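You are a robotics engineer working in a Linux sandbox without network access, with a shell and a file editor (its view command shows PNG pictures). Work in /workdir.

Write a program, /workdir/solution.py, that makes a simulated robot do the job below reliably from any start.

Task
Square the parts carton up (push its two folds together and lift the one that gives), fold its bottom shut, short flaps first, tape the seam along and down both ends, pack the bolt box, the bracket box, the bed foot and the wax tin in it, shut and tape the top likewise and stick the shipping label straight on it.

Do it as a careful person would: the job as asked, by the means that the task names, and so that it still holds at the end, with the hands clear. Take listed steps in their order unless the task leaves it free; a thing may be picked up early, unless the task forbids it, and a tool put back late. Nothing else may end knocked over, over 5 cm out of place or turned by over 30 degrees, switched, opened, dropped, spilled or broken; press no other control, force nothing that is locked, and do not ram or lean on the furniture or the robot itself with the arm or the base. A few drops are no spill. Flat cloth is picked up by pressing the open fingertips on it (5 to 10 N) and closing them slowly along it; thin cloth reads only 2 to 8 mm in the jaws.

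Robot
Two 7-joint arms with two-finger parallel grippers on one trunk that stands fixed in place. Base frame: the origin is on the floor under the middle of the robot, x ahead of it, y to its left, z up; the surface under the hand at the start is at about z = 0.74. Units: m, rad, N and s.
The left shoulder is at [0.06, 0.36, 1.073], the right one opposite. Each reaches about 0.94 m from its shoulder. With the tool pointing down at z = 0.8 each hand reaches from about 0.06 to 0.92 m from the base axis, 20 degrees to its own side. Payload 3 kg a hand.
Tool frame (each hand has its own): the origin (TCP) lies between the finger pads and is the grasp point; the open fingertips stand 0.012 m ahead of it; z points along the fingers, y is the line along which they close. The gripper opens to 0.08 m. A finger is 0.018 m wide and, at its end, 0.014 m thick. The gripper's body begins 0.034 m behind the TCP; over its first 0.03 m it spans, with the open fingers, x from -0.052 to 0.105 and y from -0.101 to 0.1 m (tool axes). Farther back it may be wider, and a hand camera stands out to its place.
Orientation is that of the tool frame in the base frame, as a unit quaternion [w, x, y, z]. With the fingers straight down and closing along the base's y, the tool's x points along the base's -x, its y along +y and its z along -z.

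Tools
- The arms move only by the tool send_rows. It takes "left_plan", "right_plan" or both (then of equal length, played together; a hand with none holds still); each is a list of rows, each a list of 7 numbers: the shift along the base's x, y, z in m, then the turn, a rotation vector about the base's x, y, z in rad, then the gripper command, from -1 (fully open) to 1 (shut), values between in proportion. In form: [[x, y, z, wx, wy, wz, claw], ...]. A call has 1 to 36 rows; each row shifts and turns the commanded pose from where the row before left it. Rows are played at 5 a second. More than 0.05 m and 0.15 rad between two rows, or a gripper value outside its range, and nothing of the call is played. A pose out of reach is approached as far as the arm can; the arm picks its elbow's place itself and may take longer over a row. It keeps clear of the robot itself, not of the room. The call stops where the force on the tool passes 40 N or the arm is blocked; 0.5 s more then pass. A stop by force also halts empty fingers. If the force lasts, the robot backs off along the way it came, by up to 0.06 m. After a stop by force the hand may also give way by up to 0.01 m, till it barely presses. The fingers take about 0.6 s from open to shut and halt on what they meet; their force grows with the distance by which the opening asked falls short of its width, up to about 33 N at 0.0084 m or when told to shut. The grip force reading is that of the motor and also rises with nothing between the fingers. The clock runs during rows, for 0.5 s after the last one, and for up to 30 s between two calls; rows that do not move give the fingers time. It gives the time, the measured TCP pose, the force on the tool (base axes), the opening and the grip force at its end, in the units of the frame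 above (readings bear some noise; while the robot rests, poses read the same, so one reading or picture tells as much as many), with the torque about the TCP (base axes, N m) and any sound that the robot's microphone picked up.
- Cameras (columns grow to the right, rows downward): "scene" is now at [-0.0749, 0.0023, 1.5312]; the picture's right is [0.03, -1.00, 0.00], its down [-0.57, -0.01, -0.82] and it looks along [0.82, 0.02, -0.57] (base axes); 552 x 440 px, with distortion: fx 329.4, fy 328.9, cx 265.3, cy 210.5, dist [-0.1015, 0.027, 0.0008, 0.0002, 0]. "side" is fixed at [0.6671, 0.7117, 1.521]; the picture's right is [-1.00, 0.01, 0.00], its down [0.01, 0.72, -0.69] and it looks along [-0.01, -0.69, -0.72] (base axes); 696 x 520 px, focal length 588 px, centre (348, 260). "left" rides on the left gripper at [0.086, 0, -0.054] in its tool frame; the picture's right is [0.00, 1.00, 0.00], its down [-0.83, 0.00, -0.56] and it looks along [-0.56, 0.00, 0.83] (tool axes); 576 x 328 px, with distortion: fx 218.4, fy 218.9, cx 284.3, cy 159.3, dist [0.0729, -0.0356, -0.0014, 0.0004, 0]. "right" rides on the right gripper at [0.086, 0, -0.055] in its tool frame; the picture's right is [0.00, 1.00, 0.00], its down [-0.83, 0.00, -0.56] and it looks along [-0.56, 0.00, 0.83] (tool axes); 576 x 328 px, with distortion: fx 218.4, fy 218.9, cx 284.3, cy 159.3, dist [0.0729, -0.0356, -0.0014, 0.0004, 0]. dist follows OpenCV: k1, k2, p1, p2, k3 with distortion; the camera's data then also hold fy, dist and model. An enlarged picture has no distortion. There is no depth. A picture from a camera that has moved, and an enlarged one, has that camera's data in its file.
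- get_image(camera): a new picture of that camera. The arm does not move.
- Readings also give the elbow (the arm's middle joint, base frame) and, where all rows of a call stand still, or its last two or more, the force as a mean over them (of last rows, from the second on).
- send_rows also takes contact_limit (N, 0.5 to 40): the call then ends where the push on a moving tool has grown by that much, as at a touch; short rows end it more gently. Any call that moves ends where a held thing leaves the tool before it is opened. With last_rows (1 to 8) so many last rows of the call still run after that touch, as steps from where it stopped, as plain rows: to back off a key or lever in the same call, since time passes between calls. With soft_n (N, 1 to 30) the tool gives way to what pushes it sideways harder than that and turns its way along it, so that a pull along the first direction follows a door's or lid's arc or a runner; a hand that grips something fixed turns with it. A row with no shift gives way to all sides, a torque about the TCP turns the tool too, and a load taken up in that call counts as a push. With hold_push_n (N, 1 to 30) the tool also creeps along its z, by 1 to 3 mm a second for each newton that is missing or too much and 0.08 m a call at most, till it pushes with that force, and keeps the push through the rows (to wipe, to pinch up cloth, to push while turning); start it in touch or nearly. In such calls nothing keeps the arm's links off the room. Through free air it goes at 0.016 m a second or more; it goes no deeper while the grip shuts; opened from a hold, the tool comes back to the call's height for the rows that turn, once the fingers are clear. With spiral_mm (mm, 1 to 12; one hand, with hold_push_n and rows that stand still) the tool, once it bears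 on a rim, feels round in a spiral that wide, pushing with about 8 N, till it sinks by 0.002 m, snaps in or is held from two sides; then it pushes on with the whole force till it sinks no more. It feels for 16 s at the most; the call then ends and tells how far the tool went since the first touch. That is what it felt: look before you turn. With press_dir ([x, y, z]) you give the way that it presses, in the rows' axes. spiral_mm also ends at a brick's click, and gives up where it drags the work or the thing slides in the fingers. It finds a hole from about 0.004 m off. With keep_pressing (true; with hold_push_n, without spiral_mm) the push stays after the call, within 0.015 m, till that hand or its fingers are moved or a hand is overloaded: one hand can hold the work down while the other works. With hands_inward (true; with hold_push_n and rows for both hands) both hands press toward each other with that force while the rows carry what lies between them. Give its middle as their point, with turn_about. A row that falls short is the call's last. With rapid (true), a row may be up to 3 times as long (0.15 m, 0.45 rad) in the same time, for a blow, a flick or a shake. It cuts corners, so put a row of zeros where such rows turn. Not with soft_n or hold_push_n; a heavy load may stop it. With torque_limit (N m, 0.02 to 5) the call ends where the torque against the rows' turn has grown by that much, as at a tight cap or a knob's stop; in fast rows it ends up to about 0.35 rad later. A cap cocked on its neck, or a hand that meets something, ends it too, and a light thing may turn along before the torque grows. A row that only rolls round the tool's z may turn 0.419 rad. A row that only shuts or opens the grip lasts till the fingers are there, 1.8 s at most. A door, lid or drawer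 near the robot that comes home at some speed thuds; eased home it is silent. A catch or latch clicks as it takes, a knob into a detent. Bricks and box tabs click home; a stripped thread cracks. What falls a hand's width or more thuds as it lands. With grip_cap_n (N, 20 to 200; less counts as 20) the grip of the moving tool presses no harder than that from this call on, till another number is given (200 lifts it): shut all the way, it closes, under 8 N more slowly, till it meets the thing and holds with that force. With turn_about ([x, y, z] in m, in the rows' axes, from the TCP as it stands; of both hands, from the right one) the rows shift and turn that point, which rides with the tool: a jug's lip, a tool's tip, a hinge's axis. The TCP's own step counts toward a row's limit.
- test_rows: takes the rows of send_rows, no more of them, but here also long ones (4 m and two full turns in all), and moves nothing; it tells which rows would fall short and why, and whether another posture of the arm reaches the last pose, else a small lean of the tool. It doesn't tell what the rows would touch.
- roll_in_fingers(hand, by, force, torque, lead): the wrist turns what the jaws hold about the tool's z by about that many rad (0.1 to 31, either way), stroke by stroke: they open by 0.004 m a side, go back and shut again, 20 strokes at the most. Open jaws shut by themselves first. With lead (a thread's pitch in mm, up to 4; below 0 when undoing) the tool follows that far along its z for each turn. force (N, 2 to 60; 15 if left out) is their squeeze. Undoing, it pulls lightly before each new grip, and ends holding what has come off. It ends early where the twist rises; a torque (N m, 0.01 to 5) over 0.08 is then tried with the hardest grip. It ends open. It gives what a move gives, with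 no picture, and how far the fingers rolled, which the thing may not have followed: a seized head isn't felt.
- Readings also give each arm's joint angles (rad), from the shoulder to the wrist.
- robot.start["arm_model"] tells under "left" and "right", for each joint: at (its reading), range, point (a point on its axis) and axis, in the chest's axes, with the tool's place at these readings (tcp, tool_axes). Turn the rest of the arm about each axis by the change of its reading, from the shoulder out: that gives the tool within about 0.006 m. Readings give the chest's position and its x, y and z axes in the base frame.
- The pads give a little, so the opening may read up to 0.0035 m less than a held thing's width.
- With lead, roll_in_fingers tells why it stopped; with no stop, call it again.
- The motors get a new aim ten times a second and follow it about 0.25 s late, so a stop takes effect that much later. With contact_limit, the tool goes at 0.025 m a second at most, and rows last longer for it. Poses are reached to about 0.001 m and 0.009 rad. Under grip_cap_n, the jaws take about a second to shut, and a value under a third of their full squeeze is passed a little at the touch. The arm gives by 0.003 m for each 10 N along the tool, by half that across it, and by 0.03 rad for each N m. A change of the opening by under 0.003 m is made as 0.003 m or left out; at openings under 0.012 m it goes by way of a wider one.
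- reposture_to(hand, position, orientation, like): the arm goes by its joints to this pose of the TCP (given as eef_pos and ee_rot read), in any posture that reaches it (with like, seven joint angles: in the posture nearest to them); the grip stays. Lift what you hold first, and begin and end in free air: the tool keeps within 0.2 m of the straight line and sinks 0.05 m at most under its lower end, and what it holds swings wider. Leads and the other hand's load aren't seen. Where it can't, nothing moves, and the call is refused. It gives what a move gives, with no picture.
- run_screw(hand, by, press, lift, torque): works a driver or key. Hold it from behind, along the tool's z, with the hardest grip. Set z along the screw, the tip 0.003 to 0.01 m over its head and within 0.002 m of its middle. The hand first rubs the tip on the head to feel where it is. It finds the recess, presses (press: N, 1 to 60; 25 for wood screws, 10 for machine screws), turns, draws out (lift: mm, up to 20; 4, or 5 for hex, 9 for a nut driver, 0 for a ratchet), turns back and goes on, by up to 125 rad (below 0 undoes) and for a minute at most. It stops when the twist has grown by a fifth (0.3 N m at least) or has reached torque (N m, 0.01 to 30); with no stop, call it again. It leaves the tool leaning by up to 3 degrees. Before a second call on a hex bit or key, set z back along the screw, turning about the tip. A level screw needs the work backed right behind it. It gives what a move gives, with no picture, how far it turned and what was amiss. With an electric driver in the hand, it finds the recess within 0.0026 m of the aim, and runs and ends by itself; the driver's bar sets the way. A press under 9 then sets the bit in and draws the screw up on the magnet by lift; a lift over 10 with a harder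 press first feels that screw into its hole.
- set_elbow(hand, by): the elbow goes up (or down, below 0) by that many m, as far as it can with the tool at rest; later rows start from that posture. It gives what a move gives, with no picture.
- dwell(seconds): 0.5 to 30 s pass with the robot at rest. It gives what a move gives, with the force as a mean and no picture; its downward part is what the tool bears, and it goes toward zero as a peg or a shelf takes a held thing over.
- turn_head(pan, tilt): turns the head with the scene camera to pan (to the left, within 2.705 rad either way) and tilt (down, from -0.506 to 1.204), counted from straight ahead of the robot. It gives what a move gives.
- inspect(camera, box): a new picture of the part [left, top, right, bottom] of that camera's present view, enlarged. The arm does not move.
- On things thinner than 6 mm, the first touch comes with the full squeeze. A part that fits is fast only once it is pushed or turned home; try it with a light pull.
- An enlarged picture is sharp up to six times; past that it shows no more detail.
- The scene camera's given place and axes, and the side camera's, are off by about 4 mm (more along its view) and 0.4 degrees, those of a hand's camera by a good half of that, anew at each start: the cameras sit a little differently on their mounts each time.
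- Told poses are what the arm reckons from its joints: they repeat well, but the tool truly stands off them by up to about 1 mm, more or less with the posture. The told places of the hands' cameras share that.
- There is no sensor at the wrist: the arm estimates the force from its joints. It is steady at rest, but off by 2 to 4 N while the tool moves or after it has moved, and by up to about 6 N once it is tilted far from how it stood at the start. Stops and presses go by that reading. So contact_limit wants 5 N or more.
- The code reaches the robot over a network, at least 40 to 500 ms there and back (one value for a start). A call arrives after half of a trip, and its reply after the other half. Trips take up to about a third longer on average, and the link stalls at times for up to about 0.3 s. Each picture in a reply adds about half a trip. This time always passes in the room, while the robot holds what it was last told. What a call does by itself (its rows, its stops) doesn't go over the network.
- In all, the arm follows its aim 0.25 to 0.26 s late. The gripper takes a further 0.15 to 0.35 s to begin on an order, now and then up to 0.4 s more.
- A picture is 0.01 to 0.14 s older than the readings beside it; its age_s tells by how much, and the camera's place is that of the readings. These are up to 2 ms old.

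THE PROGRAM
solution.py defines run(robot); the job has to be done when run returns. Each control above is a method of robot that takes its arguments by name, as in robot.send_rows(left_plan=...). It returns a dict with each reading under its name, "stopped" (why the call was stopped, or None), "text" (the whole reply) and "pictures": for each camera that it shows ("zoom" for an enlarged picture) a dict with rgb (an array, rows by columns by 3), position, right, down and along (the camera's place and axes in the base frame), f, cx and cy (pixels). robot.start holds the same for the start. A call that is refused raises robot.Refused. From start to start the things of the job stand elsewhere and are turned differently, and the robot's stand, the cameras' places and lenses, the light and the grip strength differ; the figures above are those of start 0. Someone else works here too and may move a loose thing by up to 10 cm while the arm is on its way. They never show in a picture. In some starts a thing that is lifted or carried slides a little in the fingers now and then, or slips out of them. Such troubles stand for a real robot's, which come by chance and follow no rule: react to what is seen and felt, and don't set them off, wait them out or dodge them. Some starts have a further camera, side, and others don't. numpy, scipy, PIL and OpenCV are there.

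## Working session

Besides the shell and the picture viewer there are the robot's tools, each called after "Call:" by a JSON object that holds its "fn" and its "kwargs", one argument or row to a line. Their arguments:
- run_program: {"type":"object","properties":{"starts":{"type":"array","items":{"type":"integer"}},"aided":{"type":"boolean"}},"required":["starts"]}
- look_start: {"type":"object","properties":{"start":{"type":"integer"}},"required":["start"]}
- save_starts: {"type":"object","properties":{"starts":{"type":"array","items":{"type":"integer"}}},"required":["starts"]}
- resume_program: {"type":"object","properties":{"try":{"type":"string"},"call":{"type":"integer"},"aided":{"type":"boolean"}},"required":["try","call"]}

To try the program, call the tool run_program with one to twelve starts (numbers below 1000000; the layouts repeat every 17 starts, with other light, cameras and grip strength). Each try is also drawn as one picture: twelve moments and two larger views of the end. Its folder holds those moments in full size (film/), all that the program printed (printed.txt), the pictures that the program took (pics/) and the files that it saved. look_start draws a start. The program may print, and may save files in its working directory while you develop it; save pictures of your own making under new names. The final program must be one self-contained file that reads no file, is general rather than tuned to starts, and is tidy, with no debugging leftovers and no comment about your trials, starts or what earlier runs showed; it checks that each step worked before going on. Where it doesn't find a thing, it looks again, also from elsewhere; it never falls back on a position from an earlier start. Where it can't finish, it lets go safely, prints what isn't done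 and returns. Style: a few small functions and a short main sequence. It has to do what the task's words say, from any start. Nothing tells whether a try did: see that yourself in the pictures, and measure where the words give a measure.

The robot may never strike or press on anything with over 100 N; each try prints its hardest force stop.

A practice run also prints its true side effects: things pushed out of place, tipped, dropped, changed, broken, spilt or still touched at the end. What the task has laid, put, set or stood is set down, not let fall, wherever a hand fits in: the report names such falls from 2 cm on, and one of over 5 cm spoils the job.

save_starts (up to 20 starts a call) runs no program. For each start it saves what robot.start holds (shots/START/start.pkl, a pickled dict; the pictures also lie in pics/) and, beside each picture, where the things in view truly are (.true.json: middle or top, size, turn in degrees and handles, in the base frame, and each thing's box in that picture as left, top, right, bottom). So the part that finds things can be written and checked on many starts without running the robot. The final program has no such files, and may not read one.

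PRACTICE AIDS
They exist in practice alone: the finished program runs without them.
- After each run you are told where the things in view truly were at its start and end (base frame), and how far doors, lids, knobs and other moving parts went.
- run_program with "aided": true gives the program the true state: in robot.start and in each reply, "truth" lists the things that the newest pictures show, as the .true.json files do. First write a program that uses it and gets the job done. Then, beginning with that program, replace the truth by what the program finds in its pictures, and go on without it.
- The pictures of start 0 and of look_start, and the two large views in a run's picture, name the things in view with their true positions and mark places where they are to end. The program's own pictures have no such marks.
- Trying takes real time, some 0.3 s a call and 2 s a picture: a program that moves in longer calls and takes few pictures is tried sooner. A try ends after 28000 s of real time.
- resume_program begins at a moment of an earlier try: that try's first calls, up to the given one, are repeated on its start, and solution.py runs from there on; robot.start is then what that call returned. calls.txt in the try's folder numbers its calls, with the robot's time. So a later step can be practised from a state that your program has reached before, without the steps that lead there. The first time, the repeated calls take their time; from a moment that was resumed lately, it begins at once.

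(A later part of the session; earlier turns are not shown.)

```bash
cd /workdir/dev; cat src/70_job.py; cat src/90_dev.py | head -120
```

```text
# ---------------------------------------------------------------- the job

FLAT, TUBE = Lying(0, 0), Lying(0, 0, opening=90)
# The angles of the long and the short flaps at each stage.
RAISED, SHORT_IN, FOLDED, TAPED = (0, 0), (0, 95), (40, 95), (90, 95)
HALF_OPENED, OPENED, OPENED_SHORT_IN = (SPREAD, 0), (SPREAD, -42), (SPREAD, 95)
VIEWPOINTS = (0.15, 0, -0.08), (0.02, 0.16, -0.05), (0.1, -0.07, -0.02), (-0.07, 0.05, 0)


class Job:
    """The robot and what it has seen."""

    def __init__(self, robot):
        self.rig = Rig(robot)
        self.scene = self.seen_at = self.carton = None
        self.loose = [GUN, FEEDER, *ITEMS]
        self.places, self.lies = {}, {}  # where, and which way up, each loose thing was last seen
        self.astray = set()              # the names of those that may have fallen
        self.contents = None             # how the carton looked inside before the last try at an item
        self.rim = UPSIDE_DOWN
        self.gun_rest = None
        self.label_rubbed = False

    def scenes(self):
        """The table from above and then, for as long as more are asked for, also from elsewhere."""
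        if self.seen_at is not self.rig.state:
            self.rig.home()
            self.scene, self.seen_at = Scene(self.rig.pictures(BOTH)), self.rig.state
        scene = self.scene
        yield scene
        for shift in VIEWPOINTS:
            self.rig.move(**{hand: shifted(HOME[hand], np.multiply(shift, (1, side, 1))) for hand, side in SIDE.items()})
            scene = Scene(self.rig.pictures(BOTH), scene.views)
            yield scene

    def see_carton(self, *stages):
        shapes = [stage if isinstance(stage, Lying) else Carton(0, 0, 0, self.rim, *stage) for stage in stages]
        for scene in self.scenes():
            self.carton = scene.carton(shapes)
            if self.carton:
                return self.carton
        raise Failed("cannot find the carton")

    def find(self, thing, scene):
        """Notes how and where the thing lies, if it is in view."""
        astray = thing.name in self.astray
        others = [(place, [corners(part) for part in parts])
                  for place, parts in self.obstacles(thing, self.loose if astray else (GUN, FEEDER))]
        ways = [thing, *FALLEN.get(thing.name, [])] if astray else [thing]
        found = scene.thing(ways, [(self.carton, carton_solids(self.carton)), *others])
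        if found:
            self.lies[thing.name], self.places[thing.name] = found
        return found

    def survey(self, needed):
        """Notes where the loose things are, and returns those that it does not see.

        Those that are `needed` are looked at from further sides if they are missing or seem to have fallen over.
        """
        unsure = self.loose
        for scene in self.scenes():
            missing = [thing for thing in unsure if not self.find(thing, scene)]
            unsure = [thing for thing in unsure if thing in needed
                      and (thing in missing or self.lies[thing.name] is not thing and len(scene.views) < 6)]
            if not unsure:
                break
        return missing

    def locate(self, *things):
        for thing in self.survey(things):
            if thing in things:
                raise Failed(f"cannot find the {thing.name}")

    def confirm(self, hand, thing):
        """A close look from the hand that is about to take the thing."""
        place = self.places[thing.name]
        seen = Scene(self.rig.pictures([hand])).thing_near(self.lies[thing.name], place)
        if not seen or not seen.near(place, 0.018, 15):
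            raise Snag(f"the {thing.name} is no longer there")
        self.astray.add(thing.name)
        return seen

    def obstacles(self, but=None, among=None):
        return [(self.places[thing.name], self.lies[thing.name].parts) for thing in among or self.loose
                if thing.name in self.places and thing is not but]

    def beside_gun(self):
        """The least y at which the standing carton is out of the gun's way."""
        return (self.gun_rest or self.places[GUN.name]).y + 0.245

    def spot(self):
        """The carton opened on the work spot: out of the gun's way, but no farther from the right shoulder."""
        aside = max(self.beside_gun() - SPOT.y, 0)
        return Carton(SPOT.x - 0.5 * aside, SPOT.y + aside, SPOT.yaw, UPRIGHT, *OPENED)

    def flat_spot(self):
        return Place(0.615, np.clip(self.beside_gun() + 0.035, -0.055, 0.11), 90)


def shift_carton(job, goal):
    job.contents = None
    (drag_shut if job.carton.long_flaps > 20 else shift_by_flap)(job.rig, job.carton, goal)


def make_room(job, place):
    """Shifts the standing carton as far from `place` as the hands and the other things allow."""
    carton, body = job.carton, [Part(2 * HALF_L, 2 * HALF_W, WALL)]
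    points = np.vstack([outline(*obstacle) for obstacle in job.obstacles()])
    goals = [replace(carton, x=x, y=y, yaw=SPOT.yaw)
             for x, y in product((0.645, 0.68, 0.715), np.arange(job.beside_gun(), 0.3, 0.03))]
    goals = [goal for goal in goals if goal.distance(carton) > 0.05
             and all(play(hand, on_long_flap(goal, side, 0, 0)) > 0.02 for hand, side in SIDE.items())
             and distances(points, [(carton.toward(goal, share), body) for share in (0.33, 0.67, 1)]).min() > 0.008]
    if not goals:
        raise Failed("no hand gets at a thing beside the carton")
    shift_carton(job, max(goals, key=place.distance))


def move_item(job, item, grasp, way):
    rig, lie, clear = job.rig, job.lies[item.name], 0.88 if isinstance(job.carton, Lying) else 0.97
    rig.travel(clear, **{grasp.hand: shifted(grasp.pick, 0.035 * Z - 0.03 * grasp.pick.R[:, 2], OPEN)})
    seen = job.confirm(grasp.hand, item)
    grasp = grasp._replace(pick=carried(grasp.pick, job.places.pop(item.name), seen))
    grip_item(rig, lie, seen, grasp.hand, grasp.pick)
    carry(rig, grasp, way, clear)
    if lie is item:
        job.astray.remove(item.name)


def free_places(job, start, obstacles):
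    """Clear places on the table; first those that are roomy, near `start` and not across the carton from it."""
    points = np.array(list(product(np.arange(0.62, 0.87, 0.04), np.arange(-0.5, 0.51, 0.04), [TABLE])))
    clearance = np.minimum(distances(points, [*obstacles, as_obstacle(job.spot())]), job.scene.inside_table(points) + 0.02)
    across = np.min([distances(way, [as_obstacle(job.carton)]) for way in np.linspace(start.point(), points, 8)], axis=0) < 0.01
    order = np.argsort(0.15 * np.linalg.norm(points - start.point(), axis=1) - np.minimum(clearance, 0.11) + 0.03 * across)
    return [Place(*points[k, :2]) for k in order if clearance[k] > 0.075]


def make_ready(job, item, room):
    """Returns True if the item can be packed at the work spot with this much room; else tips, fetches or drags it."""
    lie, place, others = job.lies[item.name], job.places[item.name], job.obstacles(but=item)
    obstacles, nearer = [*others, as_obstacle(job.carton)], replace(place, x=place.x - 0.05)
    if on_edge(lie):
        tip_over(job.rig, lie, place, obstacles)
    elif plan_packing(item, place, job.spot(), others).room >= room:
        return True
    elif grasp := plan_fetching(item, place, job.spot(), obstacles, free_places(job, place, obstacles)):
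        move_item(job, item, grasp, [0.04 * Z])
    elif place.x > 0.88 and distances(outline(nearer, lie.parts), obstacles).min() > 0.005:
        drag(job.rig, lie, place, nearer, obstacles)
    else:
        raise Cramped(place)


def restore_gun(job):
    """Makes the next move that brings a fallen gun back to where and how it lay."""
    lie, gun = job.lies[GUN.name], job.places[GUN.name]
    obstacles = [*job.obstacles(but=GUN), as_obstacle(job.carton, 0.015)]
    if on_edge(lie):
        return tip_over(job.rig, lie, gun, obstacles)
    room, pick, flip = plan_hanging(lie, gun, obstacles)
    if room < 0.002:
        return drag(job.rig, lie, gun, within_reach(lie, gun, obstacles), obstacles)
    job.rig.travel(1.05, right=shifted(pick, 0.035 * Z - 0.03 * pick.R[:, 2], OPEN))
    hang_and_lay(job.rig, carried(pick, gun, job.confirm("right", GUN)), laying_down(job.gun_rest, flip))


def gun_in_place(job):
    """Whether the gun lies as it did or, if it is still to be used, near enough to that to be taken as it is."""
    gun = job.places[GUN.name]
    handy = (not job.scene.tape_along(job.carton)
             and room_at("right", on_gun(gun), [*job.obstacles(but=GUN), as_obstacle(job.carton)]) > 0.01)
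    return job.lies[GUN.name] is GUN and gun.near(job.gun_rest or gun, 0.09 if handy else 0.035, 20, period=360)


def is_taped(job):
    carton = job.see_carton(TAPED)
    if not job.scene.tape_along(carton):
        return False
    job.rig.travel(**{hand: facing_end(carton, side) for hand, side in SIDE.items()})
    return Scene(job.rig.pictures(BOTH)).tape_down_ends(carton)


# Each step looks first. It returns True if it sees its work done, and otherwise does the next part of it.

def lay_out(job):
    """Brings the flat carton to where both hands get at its folds."""
    flat = job.see_carton(FLAT).flat()
    job.locate(*(thing for thing in job.loose if thing.name not in job.places))
    if flat.near(job.flat_spot(), 0.02, 6):
        return True
    job.rig.travel(**{hand: on_flat(flat, side, 0.12, OPEN) for hand, side in SIDE.items()})
    seen = Scene(job.rig.pictures(BOTH)).carton([FLAT])
    if not seen or not seen.flat().near(flat, 0.02, 10):
        raise Snag("the carton is no longer there")
    slide_flat(job.rig, flat, job.flat_spot())


def gather(job):
    """While the carton is still flat, fetches the items that it would later bar the way to."""
    job.see_carton(FLAT)
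    job.locate(*ITEMS)
    for item in sorted(ITEMS, key=lambda item: -job.places[item.name].x):
        with suppress(Cramped):
            if not make_ready(job, item, 0.005):
                return False
    return True


def square(job):
    lying = job.see_carton(FLAT, TUBE)
    if lying.opening > 75:
        return True
    if not lying.flat().near(job.flat_spot(), 0.04, 12):
        lay_out(job)
    else:
        break_open(job.rig, lying.flat())
        square_up(job.rig, job.see_carton(FLAT).flat())


def stand(job):
    carton = job.see_carton(FLAT, TUBE, RAISED)
    if isinstance(carton, Carton):
        return True
    if square(job):
        stand_up(job.rig, carton, job.spot())


def shut(job):
    carton = job.see_carton(RAISED, SHORT_IN, FOLDED, OPENED, OPENED_SHORT_IN)
    if carton.long_flaps > 20:
        return True
    if not carton.near(job.spot(), 0.015, 6):
        shift_carton(job, job.spot())
    elif carton.short_flaps < 30:
        fold_short_flaps(job.rig, carton)
    else:
        fold_long_flaps(job.rig, carton)


def tape(job):
    rig, carton = job.rig, job.see_carton(FOLDED, TAPED)
    if GUN in job.survey([GUN]):
        raise Cramped(carton)
    if not gun_in_place(job):
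        return restore_gun(job)
    if not carton.near(job.spot(), 0.028, 12):
        return drag_shut(rig, carton, job.spot())
    if is_taped(job):
        return True
    hold_shut(rig, carton)
    reach_gun(rig, job.places[GUN.name])
    gun = job.confirm("right", GUN)
    job.gun_rest = job.gun_rest or gun
    hold = grip_gun(rig, gun)
    try:
        lay_tape(rig, carton, lift_gun(rig, gun, hold))
    finally:
        rig.back_off(["left"])
        put_gun_back(rig, carton, job.gun_rest, hold)


def turn(job):
    carton = job.see_carton(TAPED)
    if np.median(job.scene.seam(carton)) < 0.28:
        job.rim = UPRIGHT
        return True
    turn_over(job.rig, carton, job.spot())


def spread(job):
    carton = job.see_carton(RAISED, HALF_OPENED, OPENED)
    if not carton.near(job.spot(), 0.015, 6):
        shift_carton(job, job.spot())
    elif carton.long_flaps > SPREAD + 20:
        spread_long_flaps(job.rig, carton)
    elif carton.short_flaps > -22:
        spread_short_flaps(job.rig, carton)
    else:
        return True


def pack(job, item):
    carton = job.see_carton(OPENED)
    contents = job.scene.contents(carton)
    filled = job.contents is not None and (np.abs(contents - job.contents).max(axis=3) > 0.15).mean() > 0.05
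    missing = item in job.survey([] if filled and item.name not in job.astray else [item])
    if missing and filled:
        job.loose.remove(item)
        job.contents = None
        return True
    job.contents = contents
    if missing:
        raise Cramped(carton)
    grasp = plan_packing(item, job.places[item.name], carton, job.obstacles(but=item))
    if grasp.room > 0.002 and not on_edge(job.lies[item.name]):
        move_item(job, item, grasp, way_into(carton, item))
    elif make_ready(job, item, 0.012 if carton.near(job.spot(), 0.015, 6) else 0.005):
        shift_carton(job, job.spot())


def label(job):
    rig, carton = job.rig, job.see_carton(TAPED)
    stuck = job.scene.thing_near(STUCK_LABEL, Place(*carton.point(0, LABEL_ACROSS)[:2], carton.yaw))
    if not stuck:
        job.locate(FEEDER)
        reach_label(rig, job.places[FEEDER.name])
        take_label(rig, see_label(rig, job.places[FEEDER.name]))
        stick_label(rig, carton)
    elif not stuck.near(carton, 0.08, 8):
        raise Failed("the label sits askew")
    elif job.label_rubbed:
        return True
    rub_label(rig, carton)
    job.label_rubbed = True


STEPS = [("lay the flat carton out", lay_out), ("bring the parts within reach", gather),
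         ("square the carton up", square), ("stand it on end", stand),
         ("fold its bottom shut", shut), ("tape the bottom", tape),
         ("turn the carton over", turn), ("open its top", spread),
         *((f"pack the {item.name}", partial(pack, item=item)) for item in ITEMS),
         ("fold the top shut", shut), ("tape the top", tape), ("stick the label on", label)]


def attempt(job, step):
    try:
        return step(job)
    except Cramped as cramped:
        make_room(job, *cramped.args)
        raise Snag("no hand gets at a thing") from cramped


def complete(job, step):
    """Repeats the step till it sees its work done, backing off after each snag."""
    snags = []
    for _ in range(30):
        try:
            if attempt(job, step):
                return
        except (Snag, job.rig.robot.Refused) as snag:
            snags.append(snag)
            job.rig.back_off()
            if len(snags) > 9:
                break
    raise Failed(snags[-1] if snags else "it does not come out right")


def run(robot):
    job = Job(robot)
    for number, (_, step) in enumerate(STEPS):
        try:
            complete(job, step)
        except Failed as reason:
            with suppress(Snag, robot.Refused):
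                job.rig.home()
            print(f"Stopped: {reason}. Not done:", "; ".join(name for name, _ in STEPS[number:]))
            return
    print("The carton is packed, taped and labelled.")


# ================================================================ development harness
import pickle, time, sys, os
np.set_printoptions(precision=3, suppress=True, linewidth=200)
_LOG = open('log.txt', 'w')
def log(*a): print(*a, file=_LOG, flush=True)
FIRST = 0; LAST = 99; EXTRA_CAMS = (); CALLS = [0]
_move = Rig.move
def _logged(self, *a, **k):
    try:
        _move(self, *a, **k)
    except Snag as e:
        f = sys._getframe(1)
        while f.f_code.co_name in ('both', 'travel', 'grip', 'press', '_press_logged', 'feel_end', '<lambda>'): f = f.f_back
        log('!  STOP', f.f_code.co_name, f.f_lineno, 'call', CALLS[0], str(e)[:200]); raise
    finally:
        f = sys._getframe(1)
        while f.f_code.co_name in ('both', 'travel', 'grip', 'press', '_press_logged', 'feel_end', '<lambda>'): f = f.f_back
        o = '.%5.1f #%d %s%s' % (self.state['t'], CALLS[0], f.f_code.co_name[:12], '' if sys._getframe(1) is f else '/' + sys._getframe(1).f_code.co_name[:2])
        show = False
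        for h in SIDE:
            if h in k:
                F = np.array(self.state[h + '_wrist_force']); e = (self.pose(h).p - self.aim[h].p) * 1e3
                r = Rotation.from_matrix(self.pose(h).R @ self.aim[h].R.T).magnitude()
                if np.abs(F).max() > 5 or np.abs(e).max() > 2.5 or r > 0.04 or sys._getframe(1).f_code.co_name == 'grip':
                    show = True
                    o += ' %s F%d,%d,%d e%.0f,%.0f,%.0f g%.1f' % (h[0], *F.round(), *e, self.gap(h) * 1e3) + (' r%.2f' % r if r > 0.04 else '')
        snd = [l for l in self.state['text'].split('\n') if 'sound' in l or 'short' in l]
        if show or snd: log(('!' if snd else '') + o, *[x[:100] for x in snd])
Rig.move = _logged
_N = [0]; TRUTH = {}; SEEN = {}
def _pictures(self, cameras):
    T = {}; P = {}
    for c in (*cameras, *(EXTRA_CAMS if len(cameras) > 1 else ())):
        r = self.robot.get_image(camera=c); t = r.get('truth') or []
        for x in (t.get('things', []) if isinstance(t, dict) else t): T[x['name']] = x
        P[c] = r['pictures'][c]
    _N[0] += 1; TRUTH.clear(); TRUTH.update(T); tag = sys._getframe(1).f_code.co_name
    pickle.dump((P, T, {h: (*self.pose(h)[:2], self.gap(h)) for h in SIDE}, STEP[0]), open('L%02d_%s.pkl' % (_N[0], STEP[0]), 'wb'))
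    o = ''
    for k, x in T.items():
        if 'centre' in x and 'tilt' in x and not k.startswith('parts carton'):
            v = np.r_[x['centre'], x['yaw'], x['tilt']]
            if k in SEEN and (np.abs(v - SEEN[k])[:3].max() > 0.004 or abs(v[4] - SEEN[k][4]) > 5): o += ' | %s %.3f,%.3f,%.3f y%.0f t%.0f' % (k, *v)
            SEEN[k] = v
    if 'parts carton' in T: o = fmt(true_any(T)) + o
    log('%5.1f #%d L%02d %s %s' % (self.state['t'], CALLS[0], _N[0], STEP[0] + ('' if tag == 'scenes' else '*'), o))
    return [P[c] for c in cameras]
Rig.pictures = _pictures
def true_any(T):
    f = T['parts carton']; c = np.array(f['centre'])
    a = next((v['now'] if ('left' in k or 'right' in k) else 180 - v['now'] for k, v in T.items() if k.endswith('wall') and 'now' in v), None)
    if not 60 < f['tilt'] < 120:
        p = Place(*c[:2], f['yaw']).facing(90); a = 0 if a is None else a
        return Lying(*p.point(-0.075 * cos(a))[:2], p.yaw, a)
    a = 88 if a is None else a
    n = spin(Z, f['yaw']) @ Y
    n = n * np.sign(n @ (np.mean([v.get('centre', v.get('top')) for k, v in T.items() if k.startswith('parts carton ') and 'front' not in k] or [c], 0) - c))
    down = c[2] > 0.83; u = np.cross(n, Z) * (1 if down else -1)
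    m = c + HALF_W * (n * sin(a) + u * cos(a)); w = 'bottom' if down else 'top'
    def mean(*names):
        v = [T['parts carton %s %s flap' % (k, w)]['now'] for k in names if 'parts carton %s %s flap' % (k, w) in T]
        return float(np.mean(v)) if v else 90.
    return Carton(m[0], m[1], f['yaw'], UPSIDE_DOWN if down else UPRIGHT, mean('front', 'back'), mean('left', 'right'), a - 90).facing(-45)
def fmt(p): return ' '.join('%s%.3f' % (k[:1], v) if k in ('x', 'y') else '%s%.0f' % (k[:2], v) if k != 'rim' else 'UP' if v < 0.88 else 'DN' for k, v in vars(p).items())
_see=Job.see_carton
def _see_logged(self, *stages):
    f = _see(self, *stages); o = '   saw ' + fmt(f).replace(' sk0', '')
    if 'parts carton' in TRUTH:
        c = true_any(TRUTH); e = 1e3 * (f.x - c.x), 1e3 * (f.y - c.y), wrap(f.yaw - c.yaw, 180)
        o = ('!' if np.hypot(*e[:2]) > 6 or abs(e[2]) > 3 or type(f) != type(c) else ' ') + '  saw %s e%.0f,%.0f,%.1f' % (fmt(f).split(' ', 3)[3].replace(' sk0', ''), *e)
    log(o); return f
Job.see_carton = _see_logged
def _err(thing, p):
    x = TRUTH.get(thing.name)
    if not x or not p: return None
    return 1e3 * (p.x - x['centre'][0]), 1e3 * (p.y - x['centre'][1]), wrap(p.yaw - x['yaw'], 360 if thing is GUN else 180) * (len(thing.headings) > 1)
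_find = Job.find
def _find_logged(self, thing, scene):
    r = _find(self, thing, scene); p = r and r[1]; e = _err(thing, p)
    if r and (r[0] is not thing or thing is GUN and self.gun_rest and not p.near(self.gun_rest, 0.02, 10, 360)): log('!  FALLEN', thing.name, [w is r[0] for w in (thing, *FALLEN.get(thing.name, []))].index(True), len(scene.views), fmt(p))
    elif e and (np.hypot(*e[:2]) > 12 or abs(e[2]) > 8): log('!  found', thing.name, 'e%.0f,%.0f,%.0f' % e)
    return r
Job.find = _find_logged
_near = Scene.thing_near
def _near_logged(self, thing, place):
    p = _near(self, thing, place); e = _err(FEEDER if thing is STUCK_LABEL else thing, p)
    log('   near', thing.name, p and 'moved %.0f,%.0f,%.0f' % (1e3 * (p.x - place.x), 1e3 * (p.y - place.y), p.yaw - place.yaw), 'e%.1f,%.1f,%.1f' % e if e else ''); return p
Scene.thing_near = _near_logged
for _name, _st in (('seam', [(a, 0) for a in np.linspace(-0.09, 0.09, 10)]), ('tape_down_ends', [(sd * 0.1136, d) for sd in (1, -1) for d in (0.015, 0.025, 0.04, 0.055)])):
    def _w(self, c, f=getattr(Scene, _name), st=_st, n=_name):
        log('  ', n, *['%d' % (100 * self.yellowing(c, *a)) for a in st]); return f(self, c)
    setattr(Scene, _name, _w)
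_pack = pack
def pack(job, item):
    if job.contents is not None:
        next(job.scenes()); c = job.scene.contents(job.scene.carton([Carton(0, 0, 0, job.rim, *OPENED)]))
        log('   changed', (np.abs(c - job.contents).max(axis=3) > 0.15).mean(axis=(1, 2)).round(2))
    return _pack(job, item)
STEPS = [(n, partial(pack, item=st.keywords['item']) if isinstance(st, partial) else st) for n, st in STEPS]
_see_hold = see_hold; TOP = [0]; _climb = climb
def climb(*a):
    r = _climb(*a); TOP[0] = r[0]; return r
_see_label = see_label
def see_label(rig, label):
    p = _see_label(rig, label); e = _err(FEEDER, p); log('   label', e and 'e%.1f,%.1f,%.1f' % e, 'm%.2f' % TOP[0]); return p
_make_room = make_room
def make_room(job, place):
    log('!  CRAMPED', fmt(place)); _make_room(job, place)
for _name in 'tip_over', 'drag', 'hang_and_lay', 'drag_shut':
    def _w(*a, f=globals()[_name], n=_name):
        log('!  ' + n, *[fmt(x) for x in a if isinstance(x, Place)]); return f(*a)
    globals()[_name] = _w
def true_hold(rig):
    x = TRUTH.get(GUN.name)
    if not x: return ''
    P = rig.pose('right'); fr = P.R @ tool(90, -67).T; c, h = [1e3 * fr.T @ (np.array(v) - P.p) for v in (x['centre'], x['handles'][0])]
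    return 'true al%.1f y%.1f sag%.1f' % (11 - (c[2] + h[2]) / 2, c[1], -np.degrees(np.arctan2(h[1] - c[1], h[2] - c[2])))
def see_hold(rig, start, **k):
```

```bash
cd /workdir/dev; cat src/30_carton.py src/50_pack.py
```

```text
# ---------------------------------------------------------------- squaring and turning the carton

def on_flat(flat, side, height, gap=SHUT):
    return at(flat.point(side * 0.13, 0.03, TABLE + height), tool(0, -10), gap=gap)


def slide_flat(rig, flat, goal):
    """Drags the flat carton to `goal` under a fingertip of each hand."""
    rig.both(lambda side: [on_flat(flat, side, 0.03), on_flat(flat, side, 0.0055)], speed=0.012)
    rig.both(lambda side: [on_flat(flat.toward(goal, share), side, 0.0055) for share in (0.33, 0.67, 1)], speed=0.02)
    rig.both(lambda side: on_flat(goal, side, 0.05))


def rising_fold(flat, angle, inward=0.0, up=0.0):
    """A point just under the right fold, when the short walls have risen to `angle`."""
    return flat.point(-FLAT_L + 0.15 * (1 - cos(angle)) + inward, 0,
                      TABLE + 0.002 + 0.15 * max(sin(angle) - 0.04, 0) + up)


def break_open(rig, flat):
    """Pushes the folds together and lifts the right one till the flat carton has given."""
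    def finger(side, angle, squeeze, up=0.0):
        point = rising_fold(flat, angle, squeeze, up) if side < 0 else flat.point(FLAT_L - squeeze, 0, TABLE + 0.002 + up)
        return at(point, tool(flat.yaw - 90), (0, -side * 0.014, 0.012), SHUT)

    rig.travel(**{hand: finger(side, 0, -0.014, 0.025) for hand, side in SIDE.items()})
    rig.both(lambda side: [finger(side, *step) for step in
                           ((0, -0.014), (0, 0.008), (5, 0.008), (5, 0.015), (9, 0.015), (15, 0.011), (22, 0.006), (30, 0.003))],
             speed=0.005)
    if (rig.pose("left").p - rig.aim["left"].p)[1] > 0.006:
        rig.both(lambda side: [finger(side, 0, 0.005), finger(side, 0, -0.01)], speed=0.008)
        raise Snag("the folds did not give")
    rig.both(lambda side: [finger(side, *step) for step in
                           ((34, 0.002), (20, -0.002), (8, -0.004), (8, -0.02), (8, -0.02, 0.06))], speed=0.015)


def square_up(rig, flat):
    """Lifts the right fold against the left hand and bends the creases past square."""
    def backstop(outward, height=0.002):
        return at(flat.point(FLAT_L + outward, 0, TABLE + height), tool(flat.yaw - 180),
                  (-0.009, 0, 0.012), gap=0.05)

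    def hook(angle, inward=0.0, up=0.0, lean=13):
        """The outer finger at the rising fold, the inner one over the panel that it carries."""
        pitch = np.interp(angle, (90, 140), (0, -10))
        return at(rising_fold(flat, angle, inward, up), tool(flat.yaw - 90, pitch, lean), (0, -0.04, 0.012), OPEN)

    rig.travel(0.86, left=backstop(0.014, 0.03), right=hook(6, -0.014, 0.03))
    rig.move(left=backstop(0.014), right=hook(6, -0.014), speed=0.006)
    squeeze = {6: 0.007, 14: 0.006, 22: 0.005, 30: 0.003}
    rig.move(left=[backstop(-s) for s in squeeze.values()],
             right=[hook(angle, s) for angle, s in squeeze.items()], speed=0.007)
    angles = range(40, 91, 10)
    # From half way on, the rising wall leans on the left hand's body, which makes room.
    rig.move(left=[backstop(max(-0.002, 0.043 - 0.054 * cos(a) / sin(a))) for a in angles],
             right=[hook(a) for a in angles], speed=0.014)
    rig.move(right=hook(90, 0, 0.003, lean=1), speed=0.004)
    rig.move(left=[backstop(0.06, 0.03), backstop(0.16, 0.25)])
    rig.move(right=[hook(a, 0, 0.005, lean=0) for a in range(100, 141, 10)], speed=0.014)
    rig.wait(CREASE_TIME)
    rig.move(right=[hook(a, 0, 0.017, lean=0) for a in range(140, 99, -10)] + [hook(90, 0, 0.06, lean=0)], speed=0.02)


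def stand_up(rig, tube, spot):
    """Takes the lying tube by its upper flap and stands it on its far end."""
    def held(share, lift, back=0.0, gap=None):
        place, roll = tube.toward(spot.facing(90), share), 90 * share
        middle = place.point(z=TABLE + (WALL / 2 + FLAP) * sin(roll) + 0.0785 * cos(roll) + lift)
        grasp = [-0.112 - back, -HALF_W * cos(tube.opening), HALF_W]
        return Pose(middle + spin(Z, place.yaw - 90) @ spin(Y, roll) @ grasp,
                    tool(place.yaw - 180, 0, 90 - roll), gap)

    rig.reposture("left", held(0, 0.06, 0.08), [0.99, 0.4, -0.13, 2.48, -2.25, 1.36, 1.4])
    rig.move(left=[held(0, 0, 0.05, 0.052), held(0, 0)], speed=0.025)
    pinch_card(rig)
    rig.move(left=[held(share, 0.045) for share in (0, 0.25, 0.5, 0.75, 1)], speed=0.025, turn=0.11)
    rig.move(left=held(1, 0), speed=0.012)
    rig.grip("left", 0.05)
    rig.move(left=held(1, 0, 0.06))


def pinch_card(rig):
    rig.grip("left", SHUT)
    if not 0.5 * CARD < rig.gap("left") < 2 * CARD:
        raise Snag("missed the flap")


def shift_by_flap(rig, carton, spot):
    """Brings the open carton to the work spot by its left long flap."""
    def held(share, lift=0.0, back=0.0, gap=None):
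        place, reach = carton.toward(spot, share), FLAP - 0.016 + back
        return Pose(place.point(0, HALF_W - reach * sin(carton.long_flaps), carton.rim + reach * cos(carton.long_flaps) + lift),
                    tool(place.yaw, 0, np.clip(carton.long_flaps, -20, 20)), gap)

    rig.travel(1.06, left=held(0, back=0.05, gap=0.06))
    rig.move(left=held(0), speed=0.02)
    pinch_card(rig)
    rig.move(left=[held(share, 0.005) for share in (0, 0.25, 0.5, 0.75, 1)] + [held(1)], speed=0.03)
    rig.grip("left", 0.05)
    rig.move(left=held(1, back=0.05))


def turn_over(rig, carton, spot):
    """Clamps the carton between both hands and turns it end over end onto its taped bottom."""
    def clamp(side, z, share=0.0, angle=0, off=-0.004):
        place = carton.toward(Place(0.665, spot.y, 0), share)
        frame = spin(Z, place.yaw) @ spin(Y, angle)
        lean = (50 if angle < 90 else 25) * cos(angle)
        reach = HALF_W + CARD / 2 + 0.012 * cos(lean) + 0.009 * abs(sin(lean)) + off
        return Pose(place.point(z=z + 0.012 * abs(sin(lean))) + frame @ [-0.04, side * reach, 0],
                    frame @ tool(-90 * side, lean - 90), OPEN)

    grasp = UPSIDE_DOWN - 0.058
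    rest = UPRIGHT + UPSIDE_DOWN - WALL - grasp
    rig.travel(0.96, **{hand: clamp(side, grasp + 0.03, off=0.016) for hand, side in SIDE.items()})
    rig.both(lambda side: [clamp(side, grasp, off=0.012), clamp(side, grasp)], speed=0.008)
    try:
        rig.both(lambda side: [clamp(side, grasp + 0.02, share) for share in (0, 0.25, 0.5, 0.75, 1)]
                 + [clamp(side, 0.925, 1, angle) for angle in range(0, 151, 15)]
                 + [clamp(side, 0.89, 1, 165), clamp(side, rest + 0.025, 1, 180)], speed=0.025, turn=0.11)
    except Snag:
        rig.set_down(BOTH)
        raise
    rig.both(lambda side: [clamp(side, rest, 1, 180), clamp(side, rest, 1, 180, 0.015)], speed=0.008)
    rig.both(lambda side: clamp(side, rest + 0.1, 1, 180, 0.06))


# ---------------------------------------------------------------- the flaps

def on_short_flap(carton, side, inward, height):
    """The inner fingertip, `inward` of the short flap's crease and `height` over it."""
    lean = max(np.interp(inward, (-0.09, -0.03, 0.02), (16, 11, 0)), np.interp(height, (0.02, 0.055), (0, 6)))
    return at(carton.point(-side * (HALF_L - inward), 0, carton.rim - CARD + height),
              tool(carton.yaw + 90 - 15 * side, -lean), (0, -side * 0.047, 0.012), OPEN)


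def on_long_flap(carton, side, inward, height):
    """Both fingertips, `inward` of the long flap's crease and `height` over it."""
    lean = np.interp(inward, (-0.09, -0.02), (0, 22))
    return at(carton.point(0, side * (HALF_W - inward), carton.rim + height),
              tool(carton.yaw - 90 * side, -lean), gap=OPEN)


def bend_flaps(rig, finger, carton, path, way_out):
    """Takes both hands, mirrored, through (inward, height) points and lets the creases set."""
    rig.travel(**{hand: finger(carton, side, *path[0]) for hand, side in SIDE.items()})
    rig.both(lambda side: [finger(carton, side, *point) for point in path[1:]], speed=0.016)
    rig.wait(CREASE_TIME)
    rig.both(lambda side: [finger(carton, side, *point) for point in way_out], speed=0.025)


def behind_flap(angle):
    """Points that take a fingertip down outside a flap at `angle`, and raise a spread flap."""
    outside, top = FLAP * sin(min(angle, 0)) - 0.03, FLAP * cos(min(angle, 0))
    return ([(outside, top + 0.03), (outside, top - 0.032)]
            + [(0.06 * sin(a) - 0.009, 0.06 * cos(a) - 0.004) for a in range(-45, 0, 15) if a > angle])


def fold_short_flaps(rig, carton):
    """Bends the short flaps well past level, so that they stay down."""
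    bend_flaps(rig, on_short_flap, carton,
               behind_flap(carton.short_flaps)
               + [(-0.009, 0.06), (0.021, 0.053), (0.04, 0.029), (0.045, 0.002), (0.049, -0.017),
                  (0.037, -0.033), (0.027, -0.038), (0.02, -0.038)],
               [(0.037, -0.036), (0.042, 0.03)])


def fold_long_flaps(rig, carton):
    """Bends the long flaps down to level; they spring back half way."""
    bend_flaps(rig, on_long_flap, carton,
               behind_flap(carton.long_flaps)
               + [(-0.008, 0.063), (0.014, 0.061), (0.028, 0.052), (0.038, 0.039), (0.042, 0.026),
                  (0.042, 0.014), (0.04, 0.002)],
               [(0.036, 0.03), (0.02, 0.08)])


def drag_shut(rig, carton, goal):
    """Holds both long flaps down and draws the carton to `goal`."""
    def pressing(side, share, height):
        return on_long_flap(carton.toward(goal, share), side, 0.022, height)

    rig.travel(**{hand: pressing(side, 0, 0.09) for hand, side in SIDE.items()})
    rig.both(lambda side: [pressing(side, share, 0.002) for share in (0, 0.25, 0.5, 0.75, 1)], speed=0.012)
    rig.both(lambda side: pressing(side, 1, 0.09), speed=0.02)


def spread_long_flaps(rig, carton):
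    bend_flaps(rig, on_long_flap, carton,
               [(0.03, 0.11), (0.03, 0.055)]
               + [(0.055 * sin(a) + 0.008 * cos(a), 0.055 * cos(a) + 0.004) for a in range(0, -121, -20)],
               [(-0.045, 0.05), (-0.045, 0.09)])


def spread_short_flaps(rig, carton):
    bend_flaps(rig, on_short_flap, carton,
               [(0.025, 0.11), (0.025, 0.055)]
               + [(0.055 * sin(a) + 0.008 * cos(a), 0.055 * cos(a)) for a in range(0, -76, -15)],
               [(-0.03, 0.05), (-0.02, 0.09)])


# ---------------------------------------------------------------- planning grasps

def balls(xs, ys, zs, radius):
    return [(x, y, z, radius) for x in xs for y in ys for z in zs]


# The hand as balls in the tool frame: body, camera, plug, last link and, at the end, the fingers.
HAND = np.array(balls((-0.018, 0, 0.018), np.linspace(-0.089, 0.089, 11), (-0.046, -0.07, -0.093), 0.012)
                + balls((0.079, 0.095), (-0.006, 0.006), (-0.059, -0.072), 0.011)
                + balls((-0.041,), (-0.03, 0, 0.03), (-0.053, -0.07), 0.012)
                + balls((0,), (0,), (-0.15, -0.18, -0.21), 0.052)
                + balls((0,), (-0.045, 0.045), (0.002, -0.012, -0.027), 0.01))
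FLOOR = TABLE + CARD

# The hand only fits into the carton with its fingers closing along it, so the items make two stacks at its middle.
# For each item: its place across the carton, the height at which it is let go, the hand's turn and its leans.
Stowage = namedtuple("Stowage", "across release turn leans")
STOWAGE = {"bolt box": Stowage(0.031, FLOOR + 0.006, -90, (25, 30)),
           "bracket box": Stowage(0.034, FLOOR + 0.038, 90, (-5, 0)),
           "bed foot": Stowage(-0.045, FLOOR + 0.013, 90, (25,)),
           "wax tin": Stowage(-0.044, FLOOR + 0.041, 90, (15, 20))}

Grasp = namedtuple("Grasp", "hand pick put room")


def hand_points(pose):
    points = HAND[:, :3].copy()
    if pose.gap == SHUT:
        points[-6:, 1] *= 0.15
    return pose.p + points @ pose.R.T


def forearm_points(hand, pose):
    """The wrist's centre, and the forearm's end, which carries it from one side."""
    centre = wrist(hand, pose)
    aside = np.cross(centre - pose.p, pose.R[:, 2])
    return [centre, centre + 0.08 * SIDE[hand] * aside / np.linalg.norm(aside)]


def play(hand, pose):
    """How far the arm is from being stretched straight, and its wrist from its stops in turning and bending."""
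    span, fingers = wrist(hand, pose) - SHOULDER[hand], pose.R[:, 2]
    length, heading = np.linalg.norm(span), np.arctan2(span[1], span[0])
    twist = abs(SIDE[hand] * (wrist_yaw(hand, pose.R) - np.degrees(heading)) + 45)
    forearm_slope = np.arcsin(span[2] / length) - np.arccos(min((length ** 2 + 0.0475) / (0.786 * length), 1))
    bend = forearm_slope + np.arctan2(-fingers[2], fingers[:2] @ [np.cos(heading), np.sin(heading)])
    return min(reach_left(hand, pose), 0.002 * (145 - twist), 0.05 * (bend + 0.2))


def distances(points, obstacles):
    """Each point's distance from the nearest of the obstacles, which are (place, parts) pairs."""
    gaps = []
    for place, parts in obstacles:
        for part in parts:
            d = np.abs((points - place.point(part.along, part.across)) @ spin(Z, place.yaw))
            if part.round:
                d[:, 0], d[:, 1] = np.hypot(d[:, 0], d[:, 1]), 0
            gaps.append(np.linalg.norm(np.maximum(d - [part.length / 2, part.width / 2, part.height], 0), axis=1))
    return np.min(gaps, axis=0)


def outline(place, parts):
    return place.points(np.vstack([corners(part) for part in parts]))


def room_at(hand, pose, obstacles):
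    """The least margin that the arm has in this pose: in its reach, over the table and among the obstacles."""
    reach = play(hand, pose)
    if reach < 0:
        return reach
    points, radii = np.vstack([forearm_points(hand, pose), hand_points(pose)]), np.r_[0.06, 0.055, HAND[:, 3]]
    return min(reach, (points[:, 2] - radii - TABLE)[:-6].min(), (distances(points, obstacles) - radii).min())


def on_item(item, point, yaw, lean, offset=0.0, roll=0):
    """The hand high up on an item that stands on `point`."""
    part = item.parts[0]
    height = max(part.height - (0.008 if roll else 0.003),
                 0.004 + 0.012 * cos(lean) + 0.009 * abs(sin(lean)) + 0.048 * abs(sin(roll)))
    return Pose(point + spin(Z, yaw) @ [offset, 0, height], tool(yaw, 0, roll) @ spin(Y, lean))


def best_of(options):
    """Of (grasp, cost) pairs, the grasp with the most room that reaches least toward the back of the table."""
    def merit(option):
        (hand, pick, put, room), cost = option
        outermost = (hand_points(pick)[:, 0] + HAND[:, 3]).max()
        turning = abs(wrist_yaw(hand, pick.R) - wrist_yaw(hand, put.R))
        return min(room, 0.012) + 0.1 * min(room, 0.04) - 0.15 * max(outermost - 0.95, 0) - 1.5e-5 * turning - cost

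    return max(options, key=merit)[0]


def plan_packing(item, place, carton, obstacles):
    """Chooses the hand, its heading and its lean for taking the item straight into the carton."""
    part, (across, release, turn, leans) = item.parts[0], STOWAGE[item.name]
    headings, offsets = (range(0, 360, 15), [0]) if part.round else ([place.yaw, place.yaw + 180], [0, -0.012, 0.012])
    obstacles, options = [*obstacles, as_obstacle(carton)], []
    for hand, yaw, lean, offset, tilt in product(SIDE, headings, leans, offsets, (0, -10, 10)):
        pick = on_item(item, place.point(), yaw, lean + tilt, offset)
        put = on_item(item, carton.point(0, across, release + abs(sin(tilt)) * part.length / 4),
                      carton.yaw + turn, lean, offset)
        room = min(play(hand, put), room_at(hand, pick, obstacles))
        options.append((Grasp(hand, pick, put, room), 0.3 * abs(offset) + 0.0005 * abs(tilt)))
    return best_of(options)


def plan_fetching(item, place, carton, obstacles, free_places):
    """For an item that cannot be packed from where it stands: a move, if any, to a place from which it can."""
    headings, offset = (range(0, 360, 10), 0.007) if item.parts[0].round else (place.yaw + np.r_[0, 180], 0.02)
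    options = []
    for hand, yaw, askew, lean, shift, roll in product(SIDE, headings, [0] if item.parts[0].round else [0, -15, 15],
                                                       range(-35, 56, 5), (0, -offset, offset), (0, -16, 16)):
        pick = on_item(item, place.point(), yaw + askew, lean, shift, roll)
        options.append((Grasp(hand, pick, pick, room_at(hand, pick, obstacles)),
                        0.0002 * abs(roll) + 0.0001 * abs(askew) + 0.00002 * abs(lean) + 0.05 * abs(shift)))
    hand, pick, _, room = best_of(options)
    puts = []
    for free, turn in product(free_places if room > 0 else [], (0, 45, -45, 90, -90)):
        goal = replace(free, yaw=place.yaw + turn)
        put = shifted(carried(pick, place, goal), 0.003 * Z)
        if room_at(hand, put, obstacles) > min(room, 0.012):
            puts.append((plan_packing(item, goal, carton, obstacles).room, put))
            if puts[-1][0] > 0.01 or len(puts) > 20:
                break
    return Grasp(hand, pick, max(puts, key=itemgetter(0))[1], room) if puts else None


# ---------------------------------------------------------------- packing

def way_into(carton, item):
    """Shifts from the item's place in the carton: in clear of the wall, then over to it, past the other stack."""
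    across, release, _, _ = STOWAGE[item.name]
    inward, rim = -0.012 * np.sign(across) * spin(Z, carton.yaw) @ Y, (carton.rim - release) * Z
    return [inward + rim + 0.03 * Z, inward + rim - 0.008 * Z, rim - 0.028 * Z]


def grip_item(rig, item, place, hand, pick):
    rig.move(speed=0.015, **{hand: [shifted(pick, 0.03 * Z), pick]})
    rig.grip(hand, SHUT)
    seen = Scene(rig.pictures([hand])).thing_near(item, place)
    if not 0.02 < rig.gap(hand) < item.parts[0].width + 0.012 or seen and not seen.near(place, 0.02):
        raise Snag(f"missed the {item.name}")


def carry(rig, grasp, way, clear):
    """Takes the gripped item over things at the height `clear`, and sets it down by `way`."""
    hand, pick, put, _ = grasp
    way = [shifted(put, shift) for shift in way]
    try:
        rig.move(speed=0.015, **{hand: shifted(pick, 0.03 * Z)})
        rig.travel(clear, **{hand: way[0]})
        rig.move(speed=0.012, **{hand: way})
    except Snag:
        if rig.holds(hand):
            rig.travel(clear, **{hand: shifted(pick, 0.03 * Z)})
        raise
    rig.set_down([hand], put.p[2], force=12)
    rig.grip(hand, min(rig.gap(hand) + 0.021, OPEN))
    rig.move(speed=0.02, **{hand: way[::-1]})
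```

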